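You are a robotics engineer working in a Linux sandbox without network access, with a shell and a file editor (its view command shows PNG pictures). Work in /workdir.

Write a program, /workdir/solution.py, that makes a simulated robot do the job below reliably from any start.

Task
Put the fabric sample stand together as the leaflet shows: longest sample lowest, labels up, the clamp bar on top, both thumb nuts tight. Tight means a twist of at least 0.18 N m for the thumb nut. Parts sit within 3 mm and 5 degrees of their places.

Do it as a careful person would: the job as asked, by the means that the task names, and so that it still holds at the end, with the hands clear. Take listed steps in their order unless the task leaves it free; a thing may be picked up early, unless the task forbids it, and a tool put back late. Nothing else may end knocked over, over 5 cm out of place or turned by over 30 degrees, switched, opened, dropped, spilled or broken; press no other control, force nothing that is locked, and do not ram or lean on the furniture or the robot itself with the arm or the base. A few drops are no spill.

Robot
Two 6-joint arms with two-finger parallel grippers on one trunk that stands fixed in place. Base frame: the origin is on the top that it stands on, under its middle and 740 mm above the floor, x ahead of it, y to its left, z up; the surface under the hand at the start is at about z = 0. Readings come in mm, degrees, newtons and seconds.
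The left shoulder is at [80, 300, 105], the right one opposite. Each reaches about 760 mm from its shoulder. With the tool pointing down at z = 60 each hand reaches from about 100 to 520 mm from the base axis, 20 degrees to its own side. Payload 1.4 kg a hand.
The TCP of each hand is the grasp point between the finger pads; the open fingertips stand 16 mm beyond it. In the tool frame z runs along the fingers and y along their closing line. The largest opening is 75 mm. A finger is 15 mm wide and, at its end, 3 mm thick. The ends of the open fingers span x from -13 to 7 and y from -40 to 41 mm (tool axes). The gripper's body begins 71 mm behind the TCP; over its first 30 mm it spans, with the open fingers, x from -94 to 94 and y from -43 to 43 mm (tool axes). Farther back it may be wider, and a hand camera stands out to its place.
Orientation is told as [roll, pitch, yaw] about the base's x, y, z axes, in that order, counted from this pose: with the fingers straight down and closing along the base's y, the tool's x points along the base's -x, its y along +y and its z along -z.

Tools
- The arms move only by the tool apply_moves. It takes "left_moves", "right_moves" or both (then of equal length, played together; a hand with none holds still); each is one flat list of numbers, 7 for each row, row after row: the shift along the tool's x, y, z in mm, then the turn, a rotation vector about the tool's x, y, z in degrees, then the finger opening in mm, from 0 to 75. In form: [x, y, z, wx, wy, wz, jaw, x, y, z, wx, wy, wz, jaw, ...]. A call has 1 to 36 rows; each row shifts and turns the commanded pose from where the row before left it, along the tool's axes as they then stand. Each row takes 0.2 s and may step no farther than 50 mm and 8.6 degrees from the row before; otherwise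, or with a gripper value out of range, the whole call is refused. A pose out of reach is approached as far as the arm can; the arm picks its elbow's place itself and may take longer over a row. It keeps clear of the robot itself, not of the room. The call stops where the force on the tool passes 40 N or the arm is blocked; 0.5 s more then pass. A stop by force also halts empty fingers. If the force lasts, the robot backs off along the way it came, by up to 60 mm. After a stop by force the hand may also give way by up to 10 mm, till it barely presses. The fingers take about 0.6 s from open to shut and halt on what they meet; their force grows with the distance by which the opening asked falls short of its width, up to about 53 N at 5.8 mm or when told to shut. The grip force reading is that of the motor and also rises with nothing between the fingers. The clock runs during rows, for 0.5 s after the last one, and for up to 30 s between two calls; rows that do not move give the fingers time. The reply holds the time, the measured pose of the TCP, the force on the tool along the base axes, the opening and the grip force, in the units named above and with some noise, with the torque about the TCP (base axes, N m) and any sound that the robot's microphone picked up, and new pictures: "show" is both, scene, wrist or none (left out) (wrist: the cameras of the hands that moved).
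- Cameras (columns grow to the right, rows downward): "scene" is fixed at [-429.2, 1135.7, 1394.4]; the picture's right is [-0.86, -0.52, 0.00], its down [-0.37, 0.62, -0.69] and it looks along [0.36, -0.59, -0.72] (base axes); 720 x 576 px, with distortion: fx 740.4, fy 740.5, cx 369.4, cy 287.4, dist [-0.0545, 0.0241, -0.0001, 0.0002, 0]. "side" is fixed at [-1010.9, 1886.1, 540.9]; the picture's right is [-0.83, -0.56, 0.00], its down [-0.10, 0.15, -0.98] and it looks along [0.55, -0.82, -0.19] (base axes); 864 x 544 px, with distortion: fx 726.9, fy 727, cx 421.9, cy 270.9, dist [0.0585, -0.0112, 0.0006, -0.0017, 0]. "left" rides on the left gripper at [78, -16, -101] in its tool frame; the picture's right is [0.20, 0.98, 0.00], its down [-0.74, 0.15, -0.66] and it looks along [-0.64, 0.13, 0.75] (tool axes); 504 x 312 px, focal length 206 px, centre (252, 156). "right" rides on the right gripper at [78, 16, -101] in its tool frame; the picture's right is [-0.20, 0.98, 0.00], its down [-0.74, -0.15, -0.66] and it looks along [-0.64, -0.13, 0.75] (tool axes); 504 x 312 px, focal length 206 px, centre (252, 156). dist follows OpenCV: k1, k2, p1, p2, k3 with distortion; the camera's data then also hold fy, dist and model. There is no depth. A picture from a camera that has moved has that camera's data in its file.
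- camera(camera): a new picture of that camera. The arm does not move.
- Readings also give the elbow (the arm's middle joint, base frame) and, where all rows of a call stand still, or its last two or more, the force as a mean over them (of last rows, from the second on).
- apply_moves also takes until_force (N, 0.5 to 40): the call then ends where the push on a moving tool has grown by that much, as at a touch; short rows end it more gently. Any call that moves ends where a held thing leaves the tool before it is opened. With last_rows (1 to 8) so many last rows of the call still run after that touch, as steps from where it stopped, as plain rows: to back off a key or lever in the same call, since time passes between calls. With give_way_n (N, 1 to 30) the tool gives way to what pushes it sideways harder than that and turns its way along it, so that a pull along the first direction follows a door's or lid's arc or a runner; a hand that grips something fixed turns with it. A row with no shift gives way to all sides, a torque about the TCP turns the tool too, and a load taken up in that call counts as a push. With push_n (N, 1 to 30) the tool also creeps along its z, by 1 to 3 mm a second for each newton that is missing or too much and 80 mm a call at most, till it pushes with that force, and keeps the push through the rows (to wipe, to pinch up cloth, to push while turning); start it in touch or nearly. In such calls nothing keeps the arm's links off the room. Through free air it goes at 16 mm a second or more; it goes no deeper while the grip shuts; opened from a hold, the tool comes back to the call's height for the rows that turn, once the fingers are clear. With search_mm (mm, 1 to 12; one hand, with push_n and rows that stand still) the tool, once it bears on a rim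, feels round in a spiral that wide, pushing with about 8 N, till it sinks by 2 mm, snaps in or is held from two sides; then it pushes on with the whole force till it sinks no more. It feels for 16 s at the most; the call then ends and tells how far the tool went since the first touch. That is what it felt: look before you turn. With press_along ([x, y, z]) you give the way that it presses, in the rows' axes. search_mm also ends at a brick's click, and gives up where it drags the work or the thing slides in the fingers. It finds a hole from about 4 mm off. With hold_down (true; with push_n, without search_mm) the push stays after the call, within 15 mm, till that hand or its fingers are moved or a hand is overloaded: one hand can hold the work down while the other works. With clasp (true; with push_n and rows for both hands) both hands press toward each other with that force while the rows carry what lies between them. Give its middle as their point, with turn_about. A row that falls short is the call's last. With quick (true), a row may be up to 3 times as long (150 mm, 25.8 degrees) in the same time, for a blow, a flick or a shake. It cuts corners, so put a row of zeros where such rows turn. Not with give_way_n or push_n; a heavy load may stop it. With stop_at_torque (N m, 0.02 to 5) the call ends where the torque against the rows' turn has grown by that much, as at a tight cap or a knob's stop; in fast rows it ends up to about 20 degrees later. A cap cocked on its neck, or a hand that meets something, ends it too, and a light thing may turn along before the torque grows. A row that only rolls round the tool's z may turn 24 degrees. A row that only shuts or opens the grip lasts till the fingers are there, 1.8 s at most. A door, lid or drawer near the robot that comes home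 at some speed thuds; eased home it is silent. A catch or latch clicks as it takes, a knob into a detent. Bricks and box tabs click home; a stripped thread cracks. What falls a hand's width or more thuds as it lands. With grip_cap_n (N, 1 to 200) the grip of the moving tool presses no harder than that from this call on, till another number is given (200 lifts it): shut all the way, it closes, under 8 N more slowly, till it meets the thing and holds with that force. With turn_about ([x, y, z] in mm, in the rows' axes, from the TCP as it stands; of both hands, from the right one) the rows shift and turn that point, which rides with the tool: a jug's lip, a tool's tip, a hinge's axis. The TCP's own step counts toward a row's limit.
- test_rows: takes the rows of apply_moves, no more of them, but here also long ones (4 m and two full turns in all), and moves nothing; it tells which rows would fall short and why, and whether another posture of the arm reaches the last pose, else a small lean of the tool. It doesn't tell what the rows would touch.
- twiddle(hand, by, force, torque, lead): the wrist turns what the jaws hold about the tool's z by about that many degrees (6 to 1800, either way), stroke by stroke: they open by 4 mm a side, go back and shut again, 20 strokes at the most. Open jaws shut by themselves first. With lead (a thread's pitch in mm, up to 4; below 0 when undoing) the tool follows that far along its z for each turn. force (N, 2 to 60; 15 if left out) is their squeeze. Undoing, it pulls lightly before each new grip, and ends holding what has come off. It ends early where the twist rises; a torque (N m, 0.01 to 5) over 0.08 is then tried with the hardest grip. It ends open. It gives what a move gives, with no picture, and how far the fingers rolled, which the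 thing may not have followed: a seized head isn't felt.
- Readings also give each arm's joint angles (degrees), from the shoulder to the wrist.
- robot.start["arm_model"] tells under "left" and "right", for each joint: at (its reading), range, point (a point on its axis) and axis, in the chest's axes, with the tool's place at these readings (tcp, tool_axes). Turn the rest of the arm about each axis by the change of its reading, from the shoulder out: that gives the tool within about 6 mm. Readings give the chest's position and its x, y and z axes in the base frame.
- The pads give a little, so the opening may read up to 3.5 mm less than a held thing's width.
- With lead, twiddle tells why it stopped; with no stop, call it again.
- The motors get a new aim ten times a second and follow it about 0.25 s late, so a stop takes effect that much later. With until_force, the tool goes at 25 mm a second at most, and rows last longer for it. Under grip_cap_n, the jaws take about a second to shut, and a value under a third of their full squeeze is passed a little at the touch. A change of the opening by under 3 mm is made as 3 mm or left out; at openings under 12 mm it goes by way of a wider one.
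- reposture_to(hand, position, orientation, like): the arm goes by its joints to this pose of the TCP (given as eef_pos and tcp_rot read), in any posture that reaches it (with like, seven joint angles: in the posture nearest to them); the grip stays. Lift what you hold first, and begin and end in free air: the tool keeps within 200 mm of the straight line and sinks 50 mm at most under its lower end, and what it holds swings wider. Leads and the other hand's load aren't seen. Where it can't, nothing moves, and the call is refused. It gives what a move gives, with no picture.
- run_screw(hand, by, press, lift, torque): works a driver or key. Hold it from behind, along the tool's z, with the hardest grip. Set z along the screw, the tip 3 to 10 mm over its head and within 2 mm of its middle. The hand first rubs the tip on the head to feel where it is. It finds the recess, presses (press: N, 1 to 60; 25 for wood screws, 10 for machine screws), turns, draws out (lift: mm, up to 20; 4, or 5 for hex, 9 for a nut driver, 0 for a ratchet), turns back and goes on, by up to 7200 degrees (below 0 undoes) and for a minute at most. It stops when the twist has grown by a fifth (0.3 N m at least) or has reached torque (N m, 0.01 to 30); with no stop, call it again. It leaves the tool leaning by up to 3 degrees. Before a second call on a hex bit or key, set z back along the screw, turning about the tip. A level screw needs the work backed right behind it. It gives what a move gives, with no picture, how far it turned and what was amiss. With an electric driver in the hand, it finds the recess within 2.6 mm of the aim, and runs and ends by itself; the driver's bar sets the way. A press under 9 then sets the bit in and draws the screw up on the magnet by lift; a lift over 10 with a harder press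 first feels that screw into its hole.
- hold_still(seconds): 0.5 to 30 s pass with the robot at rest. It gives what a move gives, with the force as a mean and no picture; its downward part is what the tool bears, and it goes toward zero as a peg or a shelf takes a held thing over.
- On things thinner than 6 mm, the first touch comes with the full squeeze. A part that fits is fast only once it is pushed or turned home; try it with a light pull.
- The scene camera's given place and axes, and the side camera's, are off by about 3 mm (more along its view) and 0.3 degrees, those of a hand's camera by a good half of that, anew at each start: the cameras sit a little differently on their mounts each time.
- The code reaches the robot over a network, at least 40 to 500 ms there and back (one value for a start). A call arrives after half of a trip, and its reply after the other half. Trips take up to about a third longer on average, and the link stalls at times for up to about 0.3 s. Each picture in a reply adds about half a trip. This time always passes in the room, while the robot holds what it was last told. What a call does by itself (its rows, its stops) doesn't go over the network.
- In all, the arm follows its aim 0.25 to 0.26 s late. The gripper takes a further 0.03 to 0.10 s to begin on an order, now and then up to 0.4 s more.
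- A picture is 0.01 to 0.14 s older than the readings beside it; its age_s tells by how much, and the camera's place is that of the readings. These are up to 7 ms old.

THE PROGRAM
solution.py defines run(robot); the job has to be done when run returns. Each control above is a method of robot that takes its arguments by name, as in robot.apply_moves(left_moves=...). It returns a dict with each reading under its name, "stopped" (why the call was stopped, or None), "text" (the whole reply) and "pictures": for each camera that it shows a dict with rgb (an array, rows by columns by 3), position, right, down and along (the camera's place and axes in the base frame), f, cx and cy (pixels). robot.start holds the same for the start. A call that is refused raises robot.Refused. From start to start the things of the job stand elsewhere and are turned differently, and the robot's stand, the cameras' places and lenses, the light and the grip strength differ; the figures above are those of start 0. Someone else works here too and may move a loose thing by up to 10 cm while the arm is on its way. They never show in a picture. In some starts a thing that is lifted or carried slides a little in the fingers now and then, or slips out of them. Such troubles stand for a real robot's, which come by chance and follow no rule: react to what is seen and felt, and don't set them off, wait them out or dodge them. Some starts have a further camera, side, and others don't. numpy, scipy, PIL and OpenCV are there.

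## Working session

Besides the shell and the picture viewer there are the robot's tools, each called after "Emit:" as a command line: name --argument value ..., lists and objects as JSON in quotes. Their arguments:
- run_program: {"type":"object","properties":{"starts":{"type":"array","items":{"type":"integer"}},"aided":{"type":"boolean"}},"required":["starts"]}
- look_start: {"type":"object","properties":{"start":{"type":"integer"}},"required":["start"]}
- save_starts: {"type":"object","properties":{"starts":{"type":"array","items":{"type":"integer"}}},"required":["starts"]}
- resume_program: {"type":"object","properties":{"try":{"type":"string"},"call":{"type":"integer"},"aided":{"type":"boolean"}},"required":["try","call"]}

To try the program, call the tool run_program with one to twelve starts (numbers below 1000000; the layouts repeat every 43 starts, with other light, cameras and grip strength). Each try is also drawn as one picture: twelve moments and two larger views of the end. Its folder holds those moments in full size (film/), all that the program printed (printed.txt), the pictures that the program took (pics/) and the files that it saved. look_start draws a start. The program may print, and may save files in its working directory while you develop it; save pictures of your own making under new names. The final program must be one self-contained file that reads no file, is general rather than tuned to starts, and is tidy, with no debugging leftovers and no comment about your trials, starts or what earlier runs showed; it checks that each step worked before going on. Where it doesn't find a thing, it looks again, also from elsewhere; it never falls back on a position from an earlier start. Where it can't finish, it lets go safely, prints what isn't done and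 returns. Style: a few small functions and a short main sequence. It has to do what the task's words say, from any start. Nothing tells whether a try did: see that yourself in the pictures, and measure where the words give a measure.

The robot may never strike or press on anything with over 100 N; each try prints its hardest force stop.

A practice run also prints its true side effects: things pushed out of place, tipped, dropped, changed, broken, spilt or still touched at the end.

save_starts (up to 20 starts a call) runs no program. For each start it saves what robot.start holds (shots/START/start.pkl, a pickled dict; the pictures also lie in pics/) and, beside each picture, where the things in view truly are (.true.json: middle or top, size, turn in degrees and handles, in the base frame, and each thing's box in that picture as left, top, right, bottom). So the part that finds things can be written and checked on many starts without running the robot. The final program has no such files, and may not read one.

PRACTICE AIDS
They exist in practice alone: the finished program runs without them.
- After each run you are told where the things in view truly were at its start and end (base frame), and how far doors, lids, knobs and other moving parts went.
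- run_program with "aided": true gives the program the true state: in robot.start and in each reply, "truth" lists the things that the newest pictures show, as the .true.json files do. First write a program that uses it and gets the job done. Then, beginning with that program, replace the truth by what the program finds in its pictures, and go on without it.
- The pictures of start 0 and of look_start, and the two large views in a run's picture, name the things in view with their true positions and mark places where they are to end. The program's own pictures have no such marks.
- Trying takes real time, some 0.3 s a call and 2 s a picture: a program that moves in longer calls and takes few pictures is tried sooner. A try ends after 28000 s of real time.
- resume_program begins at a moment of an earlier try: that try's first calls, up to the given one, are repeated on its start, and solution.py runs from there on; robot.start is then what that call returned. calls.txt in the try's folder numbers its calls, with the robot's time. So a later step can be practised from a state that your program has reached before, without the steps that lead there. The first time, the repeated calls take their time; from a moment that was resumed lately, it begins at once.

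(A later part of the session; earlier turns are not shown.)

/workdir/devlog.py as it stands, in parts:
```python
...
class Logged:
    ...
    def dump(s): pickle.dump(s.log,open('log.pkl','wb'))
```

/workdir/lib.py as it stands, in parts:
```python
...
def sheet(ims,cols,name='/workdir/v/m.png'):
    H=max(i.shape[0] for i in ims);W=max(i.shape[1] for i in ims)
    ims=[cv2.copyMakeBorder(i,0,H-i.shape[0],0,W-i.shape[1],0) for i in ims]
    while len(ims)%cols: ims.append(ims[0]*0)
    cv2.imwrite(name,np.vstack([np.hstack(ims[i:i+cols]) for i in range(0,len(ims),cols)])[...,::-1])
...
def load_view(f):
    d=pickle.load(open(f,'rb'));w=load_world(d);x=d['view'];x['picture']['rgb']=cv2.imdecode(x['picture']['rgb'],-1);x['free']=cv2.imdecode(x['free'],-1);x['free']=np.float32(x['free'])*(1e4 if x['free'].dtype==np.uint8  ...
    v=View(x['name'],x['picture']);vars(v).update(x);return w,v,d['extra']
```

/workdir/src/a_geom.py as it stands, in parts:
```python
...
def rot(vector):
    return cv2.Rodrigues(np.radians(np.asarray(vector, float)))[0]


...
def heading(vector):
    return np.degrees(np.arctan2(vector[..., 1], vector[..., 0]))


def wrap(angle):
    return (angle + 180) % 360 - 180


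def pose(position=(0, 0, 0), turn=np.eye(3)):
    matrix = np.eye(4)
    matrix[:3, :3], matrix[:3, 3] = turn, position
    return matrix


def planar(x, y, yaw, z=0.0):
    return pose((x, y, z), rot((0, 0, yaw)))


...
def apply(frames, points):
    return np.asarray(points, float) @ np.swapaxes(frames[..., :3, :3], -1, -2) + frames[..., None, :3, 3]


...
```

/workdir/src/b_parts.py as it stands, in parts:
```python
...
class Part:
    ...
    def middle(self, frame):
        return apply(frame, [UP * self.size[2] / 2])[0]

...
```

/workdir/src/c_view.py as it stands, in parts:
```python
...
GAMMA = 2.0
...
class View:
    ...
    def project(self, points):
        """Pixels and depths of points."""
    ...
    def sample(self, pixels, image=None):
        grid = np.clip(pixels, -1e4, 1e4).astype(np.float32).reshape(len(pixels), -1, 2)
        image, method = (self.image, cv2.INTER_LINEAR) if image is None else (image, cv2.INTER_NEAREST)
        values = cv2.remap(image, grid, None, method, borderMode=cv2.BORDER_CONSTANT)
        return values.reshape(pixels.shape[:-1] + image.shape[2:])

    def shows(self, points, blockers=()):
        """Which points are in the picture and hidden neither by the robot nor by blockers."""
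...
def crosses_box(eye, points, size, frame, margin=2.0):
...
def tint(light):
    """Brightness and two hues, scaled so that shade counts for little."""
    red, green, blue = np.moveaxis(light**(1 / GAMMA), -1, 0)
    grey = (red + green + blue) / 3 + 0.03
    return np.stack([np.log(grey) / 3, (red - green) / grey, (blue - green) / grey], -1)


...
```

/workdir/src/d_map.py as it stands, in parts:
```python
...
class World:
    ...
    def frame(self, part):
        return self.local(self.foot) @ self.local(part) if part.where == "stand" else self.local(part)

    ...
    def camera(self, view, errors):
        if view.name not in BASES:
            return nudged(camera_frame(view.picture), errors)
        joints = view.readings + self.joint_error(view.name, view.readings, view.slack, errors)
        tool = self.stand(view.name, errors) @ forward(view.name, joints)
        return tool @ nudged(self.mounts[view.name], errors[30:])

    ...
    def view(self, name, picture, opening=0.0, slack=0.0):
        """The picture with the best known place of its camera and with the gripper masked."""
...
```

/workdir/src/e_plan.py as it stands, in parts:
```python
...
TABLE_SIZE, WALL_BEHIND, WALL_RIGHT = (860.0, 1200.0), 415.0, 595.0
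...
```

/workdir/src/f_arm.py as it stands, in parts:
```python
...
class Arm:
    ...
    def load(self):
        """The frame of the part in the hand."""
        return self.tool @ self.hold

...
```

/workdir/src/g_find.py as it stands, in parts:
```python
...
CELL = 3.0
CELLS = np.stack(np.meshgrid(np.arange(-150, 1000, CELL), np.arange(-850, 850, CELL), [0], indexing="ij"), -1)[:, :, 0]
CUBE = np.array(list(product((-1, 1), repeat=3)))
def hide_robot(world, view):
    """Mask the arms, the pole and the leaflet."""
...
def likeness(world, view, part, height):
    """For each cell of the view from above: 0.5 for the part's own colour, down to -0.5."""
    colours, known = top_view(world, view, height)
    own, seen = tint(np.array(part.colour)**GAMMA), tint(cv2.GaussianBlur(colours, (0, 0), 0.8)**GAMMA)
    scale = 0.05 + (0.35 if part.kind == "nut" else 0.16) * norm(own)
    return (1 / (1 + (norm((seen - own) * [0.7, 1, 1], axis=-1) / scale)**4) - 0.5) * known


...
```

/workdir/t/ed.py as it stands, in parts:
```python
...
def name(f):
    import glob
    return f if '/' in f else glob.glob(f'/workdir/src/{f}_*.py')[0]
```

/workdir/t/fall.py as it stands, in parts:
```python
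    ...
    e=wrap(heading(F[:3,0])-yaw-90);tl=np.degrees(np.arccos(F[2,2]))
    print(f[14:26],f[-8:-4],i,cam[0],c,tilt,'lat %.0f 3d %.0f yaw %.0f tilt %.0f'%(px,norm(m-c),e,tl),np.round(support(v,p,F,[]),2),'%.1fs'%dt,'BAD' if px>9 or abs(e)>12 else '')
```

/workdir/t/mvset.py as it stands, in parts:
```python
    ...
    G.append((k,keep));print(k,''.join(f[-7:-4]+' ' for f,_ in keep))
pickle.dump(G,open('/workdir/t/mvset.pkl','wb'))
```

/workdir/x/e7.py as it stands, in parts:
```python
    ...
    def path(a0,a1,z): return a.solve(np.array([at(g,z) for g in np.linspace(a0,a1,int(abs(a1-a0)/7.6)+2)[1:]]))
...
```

```bash
cd /workdir; cmp solution.py solution_clean_1900.txt && echo "solution.py is the checked clean build"; diff -r src src_bak_1900 | head -120; ls -la t/mvset.pkl
```

```text
solution.py is the checked clean build
diff -r src/b_parts.py src_bak_1900/b_parts.py
19d18
<     origin: np.ndarray = None
diff -r src/d_map.py src_bak_1900/d_map.py
34c34
<             part.slot, part.origin = slot, pose()
---
>             part.slot = slot
37,40d36
<     def local(self, part):
<         """The part's frame in the foot's if it is on the stand, else in the robot's."""
<         return nudged(part.origin, self.state[part.slot])
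< 
42c38,40
<         return self.local(self.foot) @ self.local(part) if part.where == "stand" else self.local(part)
---
>         state = self.state[part.slot]
>         frame = pose(state[:3], rot(state[3:] * [1, 1, 0]) @ rot(state[3:] * UP))
>         return self.frame(self.foot) @ frame if part.where == "stand" else frame
45c43
<         return self.local(part)[2, 3]
---
>         return self.state[part.slot][2]
51,53c49,53
<         level = planar(*frame[:2, 3], heading(frame[:3, 0]), frame[2, 3] * (where == "stand"))
<         part.where, part.origin = where, frame if part.fallen else level
<         self.state[part.slot] = self.covariance[part.slot] = self.covariance[:, part.slot] = 0
---
>         tilt = np.cross(UP, frame[:3, 2]) * part.fallen
>         tilt *= np.degrees(np.arcsin(norm(tilt))) / (norm(tilt) + 1e-9)
>         height = frame[2, 3] if part.fallen or where == "stand" else 0.0
>         self.state[part.slot] = *frame[:2, 3], height, *tilt[:2], heading((rot(-tilt) @ frame[:3, :3])[:, 0])
>         self.covariance[part.slot], self.covariance[:, part.slot] = 0, 0
55a56
>         part.where = where
diff -r src/g_find.py src_bak_1900/g_find.py
47,50c47,49
< def likeness(world, view, part, height):
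<     """For each cell of the view from above: 0.5 for the part's own colour, down to -0.5."""
<     colours, known = top_view(world, view, height)
<     own, seen = tint(np.array(part.colour)**GAMMA), tint(cv2.GaussianBlur(colours, (0, 0), 0.8)**GAMMA)
---
> def likeness(part, colours):
>     """From 1 for the part's own colour down to 0."""
>     own = tint(np.array(part.colour)**GAMMA)
52c51
<     return (1 / (1 + (norm((seen - own) * [0.7, 1, 1], axis=-1) / scale)**4) - 0.5) * known
---
>     return 1 / (1 + (norm((tint(colours**GAMMA) - own) * [0.7, 1, 1], axis=-1) / scale)**4)
57c56,57
<     like = likeness(world, view, part, base + (8.5 if part.kind == "nut" else part.size[2]))
---
>     colours, known = top_view(world, view, base + (8.5 if part.kind == "nut" else part.size[2]))
>     like = (likeness(part, cv2.GaussianBlur(colours, (0, 0), 0.8)) - 0.5) * known
78,95d77
< def askew(world, view, part, starts):
<     """Frames near the starts, tilted in any way, in which the part covers a patch of its own colour."""
<     like, eye, (rim, normals) = likeness(world, view, part, 50), view.camera[:3, 3], part.outline(step=16)
<     ring, dice = np.r_[rim - 4 * normals, rim + 9 * normals] + UP * part.size[2], np.random.default_rng(0)
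<     for start, roll in product(starts, (0, -50, 50)):
<         frame = start @ pose(turn=rot((roll, 0, 0)))
<         for shrink in 0.8**np.arange(10):
<             twists = dice.normal(size=(300, 6)) * [20, 20, 20, 12, 10, 10] * shrink
<             frames = frame @ np.array([pose(twist[:3], rot(twist[3:])) for twist in twists])
<             rays = apply(frames, ring) - eye
<             cells = (eye + rays * (50 - eye[2]) / np.minimum(rays[..., 2:], -1) - CELLS[0, 0])[..., :2] / CELL
<             inside, outside = np.split(like.take(np.int32(cells.round()) @ [like.shape[1], 1], mode="wrap"), 2, 1)
<             scores = (inside - outside).mean(1)
<             frame = frames[scores.argmax()]
<         if scores.max() > 0.27 and frame[:3, 2] @ (eye - frame[:3, 3]) > 0:
<             yield frame
< 
< 
97c79
<     """Frames from which to start a fit; a fallen part may lie at any height and askew."""
---
>     """Frames from which to start a fit; a fallen part may lie at any height and, last of all, askew."""
103,106c85,87
<     if part.kind != "nut":
<         last = world.frame(part)
<         starts = [planar(*last[:2, 3], heading(last[:3, 0]), 55), *islice(candidates(world, view, part, 45, blockers), 2)]
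<         yield from askew(world, view, part, starts)
---
>     for base in (15, 45, 75) if part.kind != "nut" else ():
>         for frame in islice(candidates(world, view, part, base, blockers), 2):
>             yield from (frame @ pose(turn=rot(tilt)) for tilt in ((0, 25, 0), (0, -25, 0), (35, 0, 0), (-35, 0, 0)))
132c113
<             if not part.fallen or part.kind == "nut" or min(share, marks / 3) > 0.9:
---
>             if not part.fallen or part.kind == "nut" or share + marks / 10 > 1.2:
149c130
<     before = world.state.copy(), world.covariance.copy(), part.where, part.origin
---
>     before = world.state.copy(), world.covariance.copy(), part.where
153c134
<     world.state, world.covariance, part.where, part.origin = before
---
>     world.state, world.covariance, part.where = before
diff -r src/h_skills.py src_bak_1900/h_skills.py
259c259
<         arm.world.state[nut.slot][2] -= min(0.25, arm.world.height(nut) - POSTS[0, 2] + 12)
---
>         arm.world.state[nut.slot][2] = max(arm.world.height(nut) - 0.25, POSTS[0, 2] - 12)
-rw-r--r-- 1 agent agent 97014 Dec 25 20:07 t/mvset.pkl
```

```bash
cd /workdir; export OMP_NUM_THREADS=1 OPENBLAS_NUM_THREADS=1
cat > t/mv.py <<'EOF'
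import sys;sys.path.insert(0,'/workdir')
from lib import *
if 'lie' not in globals(): exec(open('/workdir/t/lie.py').read())
G=pickle.load(open('/workdir/t/mvset.pkl','rb'));half=int(sys.argv[1]);lo,hi=map(float,sys.argv[2:4]);G=[g for g in G if lo<=g[0][4]<=hi]
for k,keep in G[half::2]:
    views=[]
    for f,cam in keep:
        w,v,_=load_view(f);hide_robot(w,v);v.camera=cam;views.append(v)
    w=load_view(keep[0][0])[0];p=w.parts[k[1]];t0=time.time();r=lie(w,views,p);dt=time.time()-t0
    F,sc=r;m=p.middle(F)
    print(k[0][4:].replace('start',''),p.name[:4],k[2:5],len(views),'d',(m-k[2]).round(),'yaw %.0f tilt %.0f'%(wrap(heading(F[:3,0])-90),np.degrees(np.arccos(F[2,2]))),'sc',np.round(sc,2),'%.0fs'%dt,'BAD' if norm(m-k[2])>12 or abs(np.degrees(np.arccos(abs(F[2,2])))-min(k[4],180-k[4]))>10 else '',flush=True)
    pickle.dump(F,open(f'/tmp/mv_{k[0]}_{k[5]}.pkl','wb'))
EOF
cat > t/lie.py <<'EOF'
def covered(view, like, part, frames, blockers):
    bulk = np.array(list(product(np.linspace(-0.46, 0.46, 12), (-0.38, -0.13, 0.13, 0.38), (0.2, 0.8)))) * part.size
    points, eye = apply(frames, bulk), view.camera[:3, 3]
    rays = points - eye
    cells = (eye + rays * (50 - eye[2]) / np.minimum(rays[..., 2:], -1) - CELLS[0, 0])[..., :2] / CELL
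    votes = view.sample(cells[..., ::-1], like.astype(np.float32))
    for blocker in blockers:
        votes = votes * ~crosses_box(eye, points, *blocker, -2)
    ray = frames[:, :3, 3] - eye
    sides = np.abs(np.einsum("nij,ni->nj", frames[:, :3, :3], ray)) / norm(ray, axis=1)[:, None]
    return 2 * votes.mean(1) * (sides @ (part.size[2] / np.array(part.size)))

def lie(world, views, part):
    likes, dice, last = [likeness(world, view, part, 50) for view in views], np.random.default_rng(0), world.frame(part)
    top = world.top
    blockers = [((*top.size[:2], world.frame(top)[2, 3] + top.size[2]), world.frame(top) * [[1], [1], [0], [1]] + np.diag([0, 0, 1, 0]))]
    frames = planar(*last[:2, 3], heading(last[:3, 0]), 50)[None]
    for count, shrink in zip([4000] + [600] * 14, 0.8**np.arange(15)):
        twists = dice.normal(size=(count, 6)) * [30, 30, 25, 45, 15, 15] * shrink
        moves = np.array([pose(twist[:3], rot(twist[3:])) for twist in twists])
        frames = np.r_[frames, frames[dice.integers(len(frames), size=count)] @ moves]
        scores = np.array([covered(view, like, part, frames, blockers) for view, like in zip(views, likes)])
        order = np.argsort(-scores.sum(0))[:12]
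        frames = frames[order]
    F = frames[0]
    if F[2, 2] < 0: F = F @ pose((0, 0, part.size[2]), rot((180, 0, 0)))
    return F, scores[:, order[0]]
EOF
time (python3 t/mv.py 0 12 179 > /tmp/s0.txt & python3 t/mv.py 1 12 179 > /tmp/s1.txt; wait); cat /tmp/s0.txt /tmp/s1.txt | sort
```

```text
349 gree ((381.0, 188.0, 17.0), -84.0, 22) 3 d [ 5. -0.  1.] yaw -87 tilt 21 sc [0.45 0.3  0.87] 3s 
349 red  ((404.0, 136.0, 77.0), -89.0, 67) 7 d [10. -6. -6.] yaw -94 tilt 66 sc [ 0.1  -0.13 -0.11 -0.02 -0.06  0.77  0.77] 6s BAD
352 beig ((179.0, -69.0, 15.0), 154.0, 12) 4 d [  3.   3. -17.] yaw 165 tilt 18 sc [0.47 0.55 0.56 0.08] 5s BAD
352 red  ((400.0, 19.0, 98.0), -90.0, 31) 4 d [-21.  -7. -29.] yaw -87 tilt 26 sc [0.51 0.46 0.24 0.  ] 4s BAD
354 teal ((249.0, -16.0, 22.0), 62.0, 14) 4 d [-4.  1. -4.] yaw 64 tilt 12 sc [0.63 0.47 0.52 0.16] 4s 
358 gree ((382.0, -179.0, 88.0), -91.0, 28) 3 d [-22.  -5. -34.] yaw -88 tilt 20 sc [0.52 0.4  0.04] 4s BAD
361 clam ((434.0, -172.0, 98.0), 90.0, 50) 6 d [ 0. -2. -2.] yaw -88 tilt 49 sc [ 0.11  0.02  0.45  0.4  -0.13  0.56] 6s 
361 clam ((437.0, -97.0, 14.0), -82.0, 170) 5 d [-1. -0. -1.] yaw -82 tilt 12 sc [0.5  0.62 0.61 0.49 0.76] 5s 
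361 teal ((249.0, -229.0, 24.0), -106.0, 23) 4 d [ 4. -1. -7.] yaw -102 tilt 21 sc [0.54 0.68 0.59 0.31] 5s 
365 navy ((314.0, -41.0, 82.0), -54.0, 60) 7 d [ 13.  14. -21.] yaw -74 tilt 54 sc [ 0.56  0.53  0.    0.44  0.25 -0.13 -0.13] 6s BAD
365 navy ((315.0, -35.0, 78.0), -78.0, 26) 4 d [ -3.  -1. -11.] yaw -82 tilt 31 sc [0.16 0.51 0.3  0.3 ] 4s 
365 navy ((316.0, -33.0, 82.0), -92.0, 28) 3 d [ 7. -3. -2.] yaw -91 tilt 29 sc [0.37 0.06 0.59] 3s 
365 navy ((316.0, -38.0, 78.0), -74.0, 27) 6 d [-11.  -2. -13.] yaw 103 tilt 28 sc [0.44 0.29 0.16 0.41 0.25 0.24] 6s BAD
365 navy ((316.0, -41.0, 78.0), -75.0, 22) 6 d [6. 1. 0.] yaw -75 tilt 24 sc [0.24 0.28 0.28 0.42 0.19 0.58] 5s 
369 teal ((371.0, -24.0, 85.0), -87.0, 27) 4 d [ 8. -1. -1.] yaw -86 tilt 28 sc [0.66 0.22 0.24 0.71] 4s 
378 yell ((446.0, -183.0, 16.0), -43.0, 27) 5 d [ 3.  1. -2.] yaw -42 tilt 31 sc [0.36 0.   0.58 0.01 0.04] 4s 
380 navy ((365.0, 19.0, 78.0), -89.0, 25) 4 d [-3. -3. -8.] yaw -88 tilt 27 sc [0.45 0.21 0.21 0.45] 4s 
380 red  ((413.0, 55.0, 44.0), -90.0, 61) 3 d [ 2. -4. -4.] yaw -89 tilt 46 sc [0.71 0.88 0.89] 3s BAD
388 teal ((373.0, -25.0, 86.0), -109.0, 49) 6 d [-2. -2. -7.] yaw -91 tilt 48 sc [0.01 0.08 0.2  0.37 0.81 0.81] 4s 
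388 teal ((374.0, -23.0, 86.0), -128.0, 68) 5 d [ 13. -14. -27.] yaw -98 tilt 59 sc [ 0.13  0.16 -0.16  0.01  0.86] 5s BAD
388 teal ((378.0, -23.0, 53.0), 91.0, 90) 7 d [  1.  -5. -17.] yaw -91 tilt 58 sc [-0.02 -0.09  0.4   0.   -0.05  0.43  0.  ] 6s BAD
392 navy ((360.0, 55.0, 19.0), -90.0, 17) 4 d [ 18.  -1. -15.] yaw -90 tilt 23 sc [0.42 0.53 0.45 0.17] 4s BAD
401 teal ((377.0, -160.0, 43.0), -90.0, 57) 7 d [-8. -6. -7.] yaw -90 tilt 55 sc [ 0.01  0.27 -0.32  0.35  0.66  0.8   0.8 ] 6s BAD
405 yell ((404.0, -136.0, 94.0), -52.0, 30) 4 d [-1. -6. -9.] yaw -46 tilt 36 sc [0.71 0.19 0.27 0.62] 3s 
409 navy ((365.0, -202.0, 42.0), -90.0, 51) 7 d [ 0.  4. -4.] yaw -90 tilt 64 sc [ 0.09 -0.05  0.21  0.26  0.39  0.13  0.09] 5s BAD
413 teal ((381.0, -160.0, 43.0), -90.0, 57) 4 d [ 1. -2. -5.] yaw -90 tilt 48 sc [-0.02  0.39  0.79  0.79] 4s 
413 teal ((389.0, -118.0, 16.0), 90.0, 149) 3 d [ 6. -3. -3.] yaw -90 tilt 24 sc [0.6  0.45 0.76] 3s 
421 clam ((432.0, -98.0, 98.0), -45.0, 50) 5 d [ 3. -1. -8.] yaw 135 tilt 45 sc [0.36 0.27 0.57 0.   0.  ] 4s 
421 red  ((320.0, -35.0, 13.0), -51.0, 21) 4 d [12.  8. -8.] yaw -50 tilt 21 sc [0.49 0.68 0.65 0.54] 3s BAD
421 yell ((349.0, -83.0, 17.0), -31.0, 16) 4 d [ 15.   4. -22.] yaw -28 tilt 10 sc [0.66 0.77 0.79 0.76] 4s BAD
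424 teal ((370.0, 26.0, 84.0), -91.0, 27) 4 d [ -9.  -6. -16.] yaw -91 tilt 26 sc [0.76 0.27 0.28 0.38] 4s BAD
425 clam ((435.0, -83.0, 97.0), -95.0, 14) 4 d [-3.  1. -2.] yaw -97 tilt 11 sc [0.49 0.81 0.67 0.68] 4s 
427 yell ((428.0, -80.0, 44.0), -45.0, 60) 7 d [ -6.  13. -26.] yaw -44 tilt 27 sc [0.19 0.02 0.   0.14 0.   0.   0.  ] 6s BAD
492 navy ((363.0, 20.0, 76.0), -88.0, 16) 4 d [ 9.  1. -4.] yaw -89 tilt 11 sc [0.31 0.49 0.4  0.9 ] 4s 
495 teal ((375.0, -181.0, 82.0), -88.0, 26) 4 d [ 17.  -3. -13.] yaw -94 tilt 15 sc [0.47 0.31 0.37 0.18] 4s BAD
real	1m24.869s
user	2m19.293s
sys	0m20.072s
```

```bash
cd /workdir; export OMP_NUM_THREADS=1 OPENBLAS_NUM_THREADS=1; cat > t/mvview.py <<'EOF'
import sys;sys.path.insert(0,'/workdir')
from lib import *
G=pickle.load(open('/workdir/t/mvset.pkl','rb'));ims=[]
def plike(w,v,p):
    pts=CELLS[::6,::6];known=v.shows(pts)&(np.abs(apply(inv(w.bench),pts)[...,:2])<np.array(TABLE_SIZE)/2-10).all(-1)
    table=np.median(v.sample(v.project(pts)[0])[known],0)
    own=tint(np.array(p.colour)**GAMMA);d=tint(v.image/table)-own
    return 1/(1+(norm(d*[0.3,1,1],axis=-1)/(0.03+0.3*norm(own[1:])))**4)
for k,keep in G:
    if f'{k[0][-3:]}_{k[5]}' not in sys.argv[1:]: continue
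    row=[];row2=[]
    for f,cam in keep[:4]+keep[-1:]:
        w,v,_=load_view(f);hide_robot(w,v);v.camera=cam;p=w.parts[k[1]]
        uv,z=v.project(np.array(k[2],float));r=int(v.picture['f']*150/max(z,100))
        crop=lambda im:cv2.resize(cv2.getRectSubPix(im,(2*r,int(1.4*r)),tuple(map(float,uv))),(250,175),interpolation=cv2.INTER_CUBIC)
        row.append(crop(v.picture['rgb']));L=np.uint8(255*plike(w,v,p));row2.append(crop(np.dstack([L,L,np.where(v.free>z,L,120).astype(np.uint8)])))
    while len(row)<5: row.append(row[0]*0);row2.append(row[0]*0)
    ims+=row+row2
sheet(ims,10)
EOF
python3 t/mvview.py 349_202 427_170 409_36 401_63 361_384 352_232 352_273 421_695
```

```text
(no output)
```

View /workdir/v/m.png

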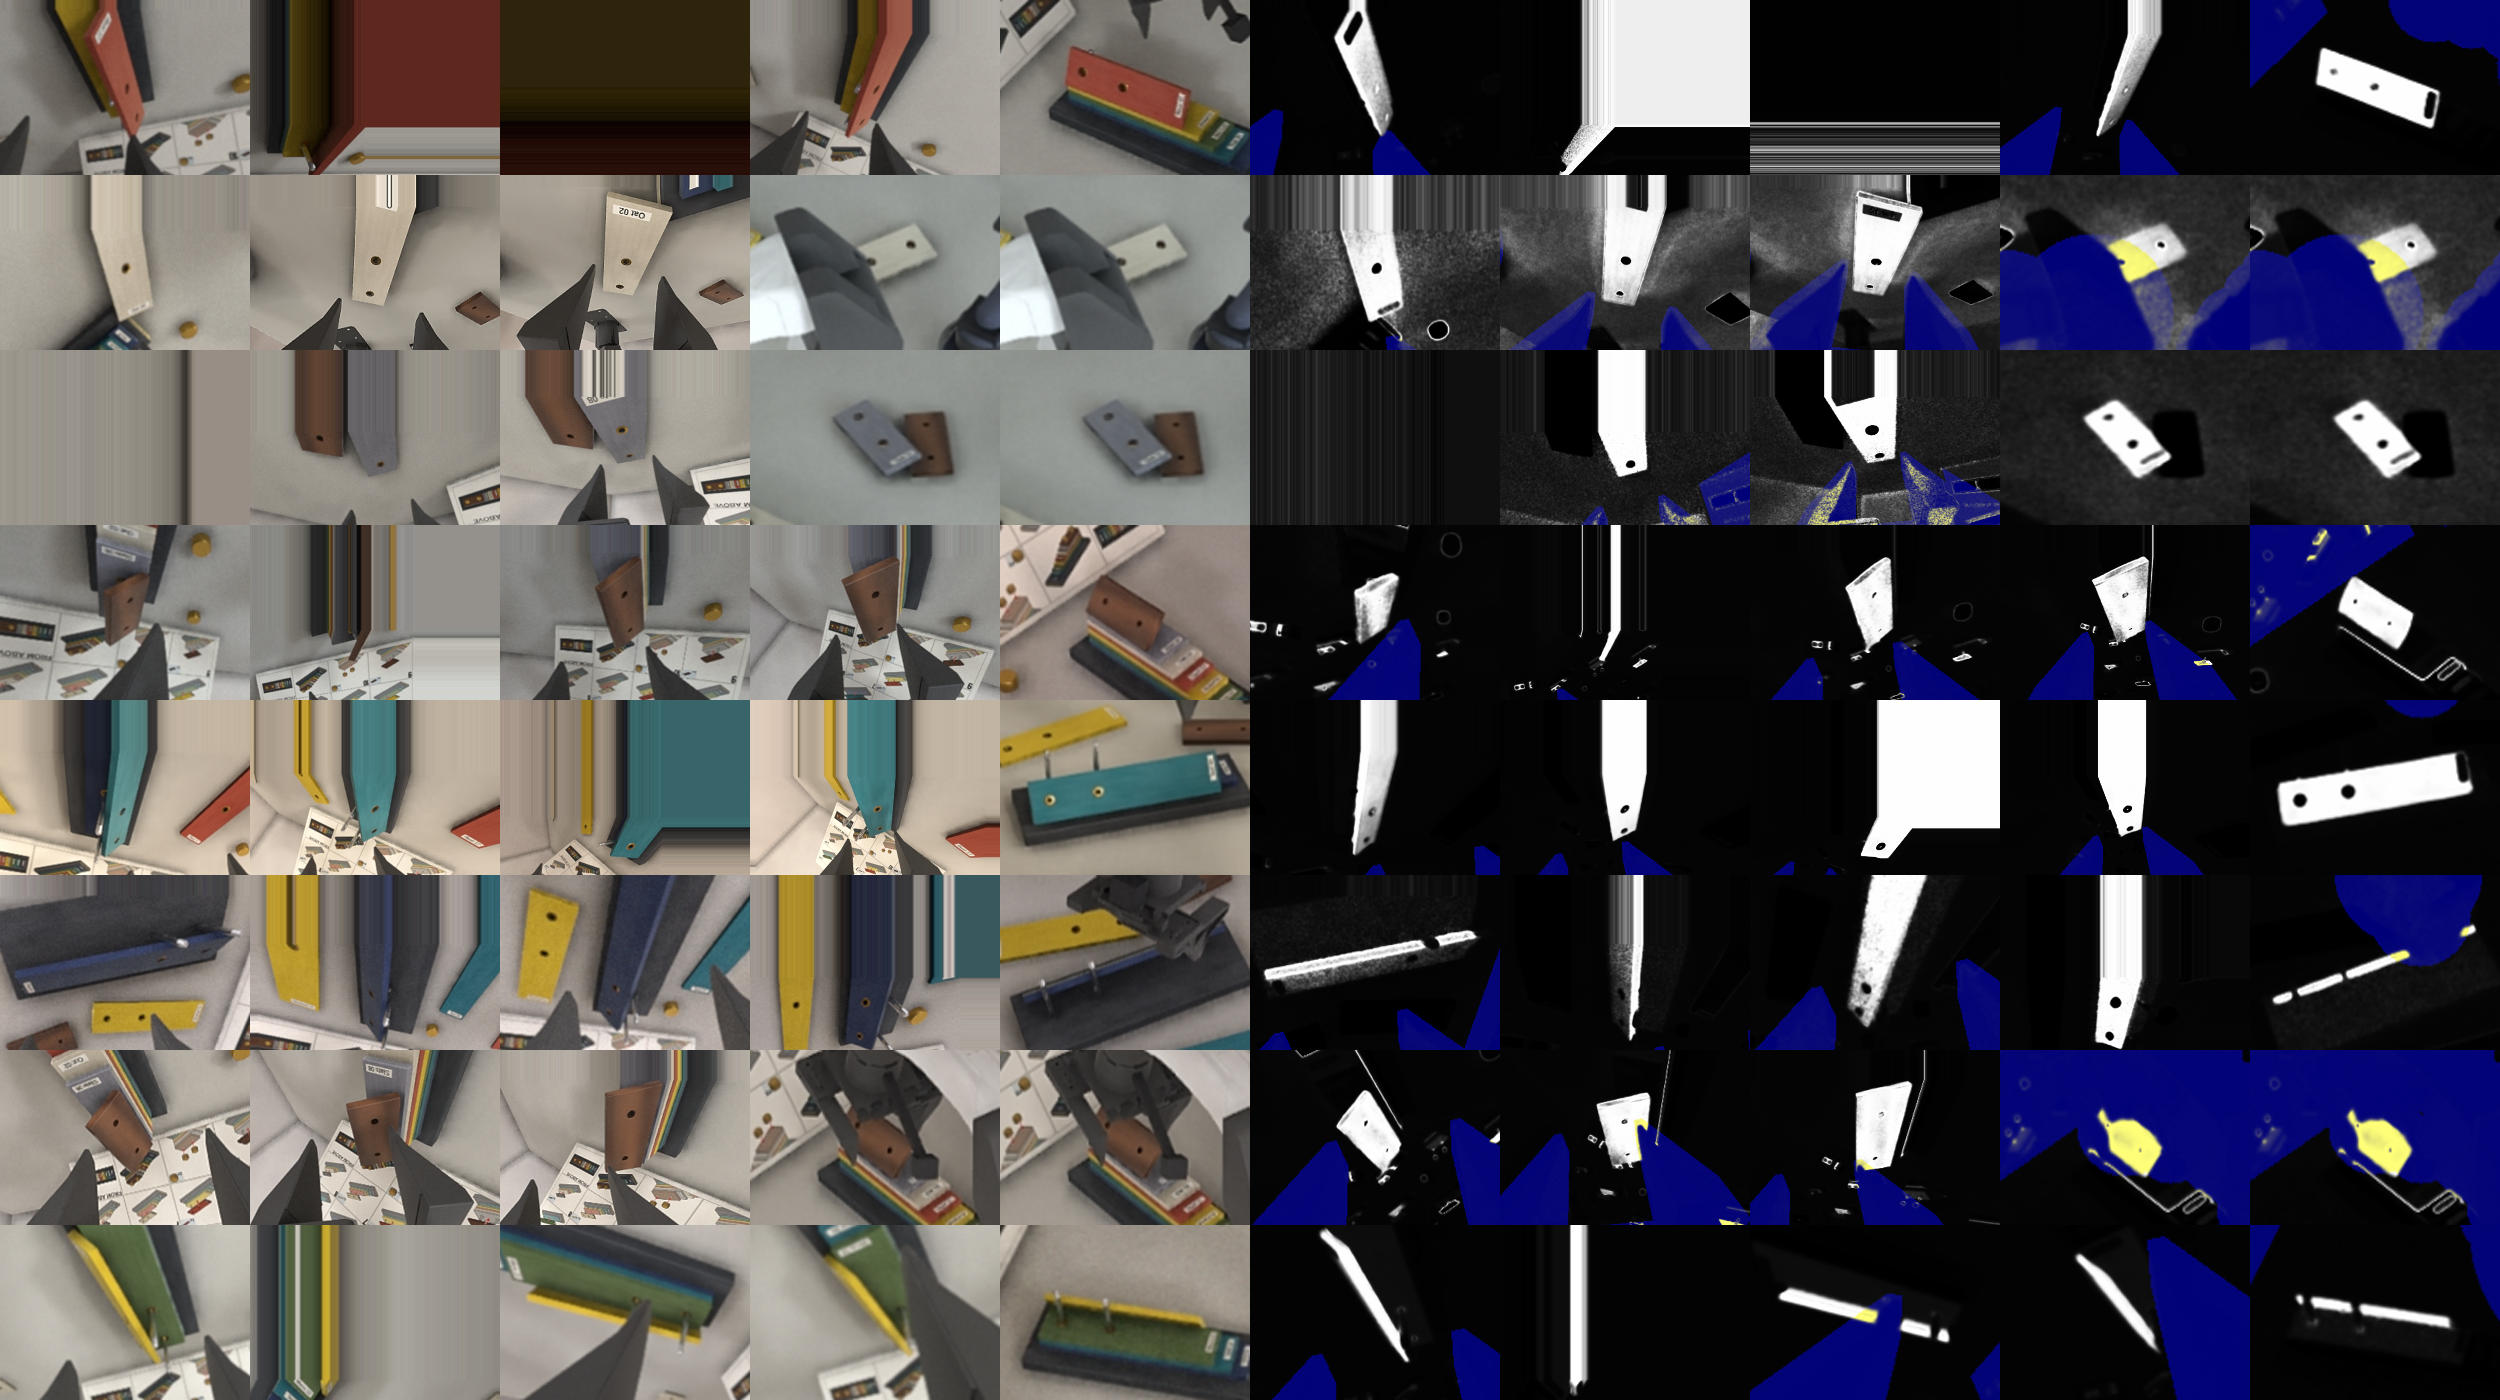

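```bash
cd /workdir; export OMP_NUM_THREADS=1 OPENBLAS_NUM_THREADS=1
cat > t/lie.py <<'EOF'
def own_colour(world, view, part):
    """For each pixel: 1 for the part's hue, down to -1; 0 where the robot may be in the way."""
    bare = apply(world.bench, CUBE[0] * 0 + np.array(list(product(range(-300, 301, 25), range(-500, 501, 25), [0]))))
    table = np.median(view.sample(view.project(bare[view.shows(bare)])[0]), 0)
    own = tint(np.array(part.colour)**GAMMA)
    off = norm((tint(view.image / table) - own) * [0.3, 1, 1], axis=-1) / (0.03 + 0.3 * norm(own[1:]))
    return np.float32(np.clip(4 - 4 * off, -1, 1) * (view.free > 9000))

def covered(view, like, part, frames, blockers):
    bulk = np.array(list(product(np.linspace(-0.47, 0.47, 16), np.linspace(-0.42, 0.42, 6), (0.2, 0.8)))) * part.size
    points, eye = apply(frames, bulk), view.camera[:3, 3]
    pixels, depth = view.project(points)
    votes = view.sample(pixels, like) * (depth > 30)
    for blocker in blockers:
        votes = votes * ~crosses_box(eye, points, *blocker, -2)
    rays = apply(inv(frames), [eye])[:, 0]
    near = norm(eye - REF)**2 / norm(rays, axis=1)**3
    return votes.mean(1) * (np.abs(rays) @ (part.size[2] / np.array(part.size))) * near

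def lie(world, views, part):
    global REF
    likes, dice, last = [own_colour(world, view, part) for view in views], np.random.default_rng(0), world.frame(part)
    top = world.top;REF=np.r_[last[:2,3],50]
    blockers = [((*top.size[:2], world.frame(top)[2, 3] + top.size[2]), world.frame(top) * [[1], [1], [0], [1]] + np.diag([0, 0, 1, 0]))]
    frames = planar(*last[:2, 3], heading(last[:3, 0]), 50)[None]
    for count, shrink in zip([3000] + [400] * 17, 0.8**np.arange(18)):
        twists = dice.normal(size=(count, 6)) * [30, 30, 25, 45, 15, 15] * shrink
        moves = np.array([pose(twist[:3], rot(twist[3:])) for twist in twists])
        frames = np.r_[frames, frames[dice.integers(len(frames), size=count)] @ moves]
        scores = np.array([covered(view, like, part, frames, blockers) for view, like in zip(views, likes)])
        order = np.argsort(-scores.sum(0))[:12]
        frames = frames[order]
    F = frames[0]
    if F[2, 2] < 0: F = F @ pose((0, 0, part.size[2]), rot((180, 0, 0)))
    return F, scores[:, order[0]]
EOF
time (python3 t/mv.py 0 12 179 > /tmp/s0.txt & python3 t/mv.py 1 12 179 > /tmp/s1.txt; wait); cat /tmp/s0.txt /tmp/s1.txt | sort
```

```text
349 gree ((381.0, 188.0, 17.0), -84.0, 22) 3 d [5. 1. 4.] yaw -87 tilt 25 sc [0.38 0.28 0.89] 6s 
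349 red  ((404.0, 136.0, 77.0), -89.0, 67) 7 d [-2. -3. -2.] yaw -88 tilt 65 sc [ 0.48  0.12 -0.05  0.2   0.04  0.83  0.83] 11s 
352 beig ((179.0, -69.0, 15.0), 154.0, 12) 4 d [1. 5. 5.] yaw 155 tilt 15 sc [0.49 0.57 0.51 0.26] 6s 
352 red  ((400.0, 19.0, 98.0), -90.0, 31) 4 d [-30.  -0. -18.] yaw -87 tilt 38 sc [0.73 0.45 0.17 0.  ] 5s BAD
354 teal ((249.0, -16.0, 22.0), 62.0, 14) 4 d [ 4. -7.  3.] yaw 64 tilt 11 sc [0.63 0.38 0.39 0.19] 7s 
358 gree ((382.0, -179.0, 88.0), -91.0, 28) 3 d [-126.   10.   77.] yaw -98 tilt 85 sc [     0.25 839580.07     -0.66] 5s BAD
361 clam ((434.0, -172.0, 98.0), 90.0, 50) 6 d [-1. -0.  0.] yaw -90 tilt 49 sc [ 0.39  0.1   0.77  0.72 -0.28  0.92] 6s 
361 clam ((437.0, -97.0, 14.0), -82.0, 170) 5 d [-3.  1.  1.] yaw -83 tilt 11 sc [0.43 0.52 0.76 0.7  0.77] 5s 
361 teal ((249.0, -229.0, 24.0), -106.0, 23) 4 d [-83.  -6. 140.] yaw -95 tilt 77 sc [     0.32      0.32 126311.2      -0.72] 5s BAD
365 navy ((314.0, -41.0, 82.0), -54.0, 60) 7 d [-4. -5.  1.] yaw -81 tilt 52 sc [0.52 0.5  0.   0.44 0.32 0.15 0.15] 9s 
365 navy ((315.0, -35.0, 78.0), -78.0, 26) 4 d [-43. -14.  60.] yaw -73 tilt 37 sc [92890.39    -0.05     0.8     -0.67] 5s BAD
365 navy ((316.0, -33.0, 82.0), -92.0, 28) 3 d [ 0. -2. -1.] yaw -94 tilt 25 sc [0.57 0.27 0.72] 4s 
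365 navy ((316.0, -38.0, 78.0), -74.0, 27) 6 d [ 2. -0. -4.] yaw 101 tilt 26 sc [ 0.62  0.35 -0.32  0.62  0.59  0.59] 7s 
365 navy ((316.0, -41.0, 78.0), -75.0, 22) 6 d [-78.   2.  86.] yaw -90 tilt 60 sc [      0.6        0.03       0.25      -0.44 1428963.98      -0.62] 8s BAD
369 teal ((371.0, -24.0, 85.0), -87.0, 27) 4 d [-6. -1. -4.] yaw -85 tilt 29 sc [0.94 0.14 0.23 0.77] 5s 
378 yell ((446.0, -183.0, 16.0), -43.0, 27) 5 d [-3. -0.  1.] yaw -44 tilt 23 sc [0.42 0.   0.53 0.06 0.08] 7s 
380 navy ((365.0, 19.0, 78.0), -89.0, 25) 4 d [-94.  -4.  49.] yaw -88 tilt 39 sc [-0.48  0.14  5.11 -0.07] 4s BAD
380 red  ((413.0, 55.0, 44.0), -90.0, 61) 3 d [-3.  0.  1.] yaw -90 tilt 50 sc [0.77 0.93 0.93] 4s BAD
388 teal ((373.0, -25.0, 86.0), -109.0, 49) 6 d [-6. -0. -9.] yaw -90 tilt 47 sc [0.08 0.13 0.24 0.41 0.89 0.9 ] 8s 
388 teal ((374.0, -23.0, 86.0), -128.0, 68) 5 d [-36.   3.  -7.] yaw -93 tilt 60 sc [0.37 0.32 0.18 0.   0.62] 6s BAD
388 teal ((378.0, -23.0, 53.0), 91.0, 90) 7 d [-5.  0. -1.] yaw -90 tilt 83 sc [ 0.07  0.34  0.8   0.    0.3   0.61 -0.  ] 8s 
392 navy ((360.0, 55.0, 19.0), -90.0, 17) 4 d [-13.   4.  -5.] yaw -91 tilt 28 sc [0.34 0.34 0.28 0.21] 5s BAD
401 teal ((377.0, -160.0, 43.0), -90.0, 57) 7 d [-9. -2. -5.] yaw -89 tilt 47 sc [ 0.28  0.33 -0.23  0.33  0.66  0.85  0.84] 8s BAD
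405 yell ((404.0, -136.0, 94.0), -52.0, 30) 4 d [-25. -21. -23.] yaw -52 tilt 27 sc [1.   0.29 0.44 0.45] 6s BAD
409 navy ((365.0, -202.0, 42.0), -90.0, 51) 7 d [-6.  1. -3.] yaw -91 tilt 50 sc [-0.06 -0.11  0.49  0.28  0.4   0.23  0.14] 8s 
413 teal ((381.0, -160.0, 43.0), -90.0, 57) 4 d [ 8. -2.  1.] yaw -91 tilt 49 sc [0.25 0.36 0.88 0.88] 5s 
413 teal ((389.0, -118.0, 16.0), 90.0, 149) 3 d [-5. -4.  5.] yaw -90 tilt 24 sc [0.49 0.46 0.93] 5s 
421 clam ((432.0, -98.0, 98.0), -45.0, 50) 5 d [-3. -2. -2.] yaw 135 tilt 45 sc [0.65 0.38 1.11 0.01 0.02] 7s 
421 red  ((320.0, -35.0, 13.0), -51.0, 21) 4 d [-1.  1.  2.] yaw -52 tilt 19 sc [0.41 0.49 0.46 0.64] 4s 
421 yell ((349.0, -83.0, 17.0), -31.0, 16) 4 d [-20. -22.  19.] yaw -32 tilt 7 sc [0.61 0.73 0.95 0.62] 4s BAD
424 teal ((370.0, 26.0, 84.0), -91.0, 27) 4 d [-30.   1. -17.] yaw -94 tilt 26 sc [0.95 0.22 0.33 0.5 ] 5s BAD
425 clam ((435.0, -83.0, 97.0), -95.0, 14) 4 d [-3.  0. -2.] yaw -97 tilt 11 sc [0.67 1.12 0.76 0.76] 6s 
427 yell ((428.0, -80.0, 44.0), -45.0, 60) 7 d [-7.  3. 10.] yaw -45 tilt 58 sc [0.24 0.02 0.15 0.2  0.   0.2  0.2 ] 9s BAD
492 navy ((363.0, 20.0, 76.0), -88.0, 16) 4 d [-64.   4.  81.] yaw -89 tilt 79 sc [165951.18     -0.51      0.34     -0.22] 5s BAD
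495 teal ((375.0, -181.0, 82.0), -88.0, 26) 4 d [-107.   15.   84.] yaw -108 tilt 51 sc [     0.63     -0.32 555796.27     -0.57] 5s BAD
real	1m52.929s
user	2m59.497s
sys	0m35.415s
```

```bash
cd /workdir; export OMP_NUM_THREADS=1 OPENBLAS_NUM_THREADS=1
cat > t/eyes.py <<'EOF'
import sys;sys.path.insert(0,'/workdir')
from lib import *
D=pickle.load(open('t/eyesa.pkl','rb'))+pickle.load(open('t/eyesb.pkl','rb'))
steps=np.arange(-14,14.1,0.5);r=norm(np.stack(np.meshgrid(steps,steps),-1),axis=-1)
ims=[];rng=np.random.default_rng(1)
def show(e,h):
    p=h['patch']**0.5;im=cv2.resize(np.uint8(np.clip(p/max(p.max(),.5)*255,0,255)),(114,114),interpolation=cv2.INTER_CUBIC);cv2.putText(im,f"{e['tilt']}",(2,12),0,0.4,(255,255,255),1);return im
for nm in 'navy teal green yellow red beige grey'.split():
    E=[(e,h) for e in D if e['name']==nm and e['tilt']<100 for h in e['holes']]
    print(nm,len([e for e in D if e['name']==nm]),'with holes',len([e for e in D if e['name']==nm and e['holes']]))
    ims+=[show(*E[i]) for i in rng.choice(len(E),10)]
ims+=[show(e,h) for e in D if e['tilt']>100 for h in e['holes']][:10]
sheet(ims,10)
EOF
python3 t/eyes.py
```

```text
navy 160 with holes 155
teal 140 with holes 140
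green 166 with holes 158
yellow 120 with holes 120
red 112 with holes 112
beige 172 with holes 172
grey 146 with holes 146
```

View /workdir/v/m.png

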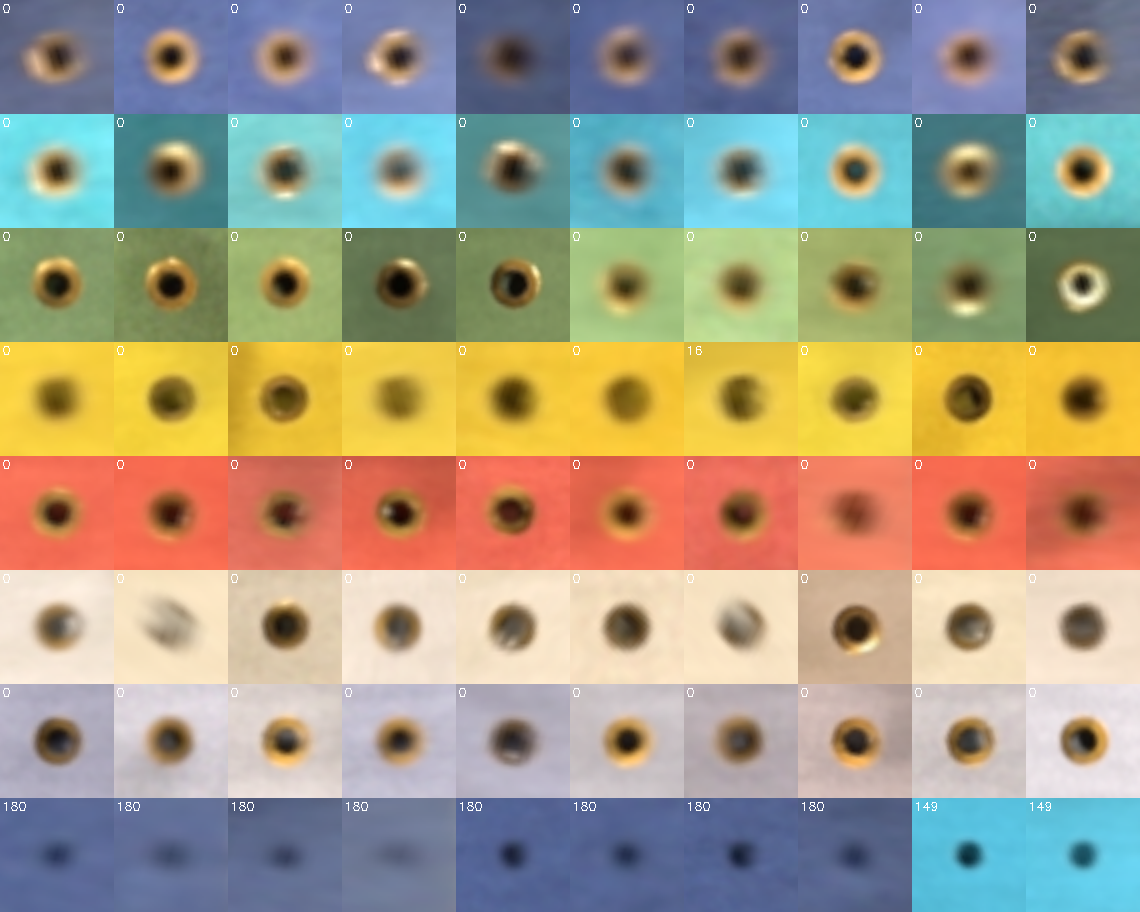

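```bash
cd /workdir; export OMP_NUM_THREADS=1 OPENBLAS_NUM_THREADS=1
cat > t/eyes2.py <<'EOF'
import sys;sys.path.insert(0,'/workdir')
from lib import *
D=pickle.load(open('t/eyesa.pkl','rb'))+pickle.load(open('t/eyesb.pkl','rb'))
steps=np.arange(-14,14.1,0.5);r=norm(np.stack(np.meshgrid(steps,steps),-1),axis=-1)
def m(h):
    t=tint(h['patch']);off=norm(t-np.median(t[(r>9)&(r<12)],0),axis=-1)
    return np.median(off[(r>4.5)&(r<6)])
for k in (0,1):
  for nm in 'navy teal green yellow red beige grey'.split():
    V=[max(m(h) for h in e['holes']) for e in D if e['name']==nm and e['tilt']<100 and e['holes'] and e['k']==k]
    print(k,nm,len(V),np.percentile(V,[0,2,10,50]).round(3).tolist())
print([(e['name'],e['k'],[round(float(m(h)),3) for h in e['holes']]) for e in D if e['tilt']>100])
EOF
python3 t/eyes2.py
```

```text
0 navy 74 [0.34, 0.398, 0.481, 0.585]
0 teal 69 [0.473, 0.504, 0.562, 0.66]
0 green 79 [0.221, 0.254, 0.276, 0.33]
0 yellow 60 [0.143, 0.147, 0.152, 0.17]
0 red 56 [0.304, 0.333, 0.359, 0.41]
0 beige 86 [0.123, 0.153, 0.191, 0.226]
0 grey 73 [0.225, 0.235, 0.267, 0.338]
1 navy 77 [0.239, 0.317, 0.455, 0.601]
1 teal 69 [0.542, 0.553, 0.577, 0.655]
1 green 79 [0.117, 0.181, 0.259, 0.347]
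1 yellow 60 [0.125, 0.141, 0.15, 0.174]
1 red 56 [0.193, 0.29, 0.324, 0.431]
1 beige 86 [0.108, 0.126, 0.176, 0.25]
1 grey 73 [0.23, 0.239, 0.274, 0.382]
[('navy', 0, [0.028, 0.025]), ('navy', 1, [0.02, 0.019]), ('navy', 0, [0.023, 0.03]), ('navy', 1, [0.021, 0.022]), ('teal', 0, [0.023]), ('teal', 1, [0.023, 0.017])]
```

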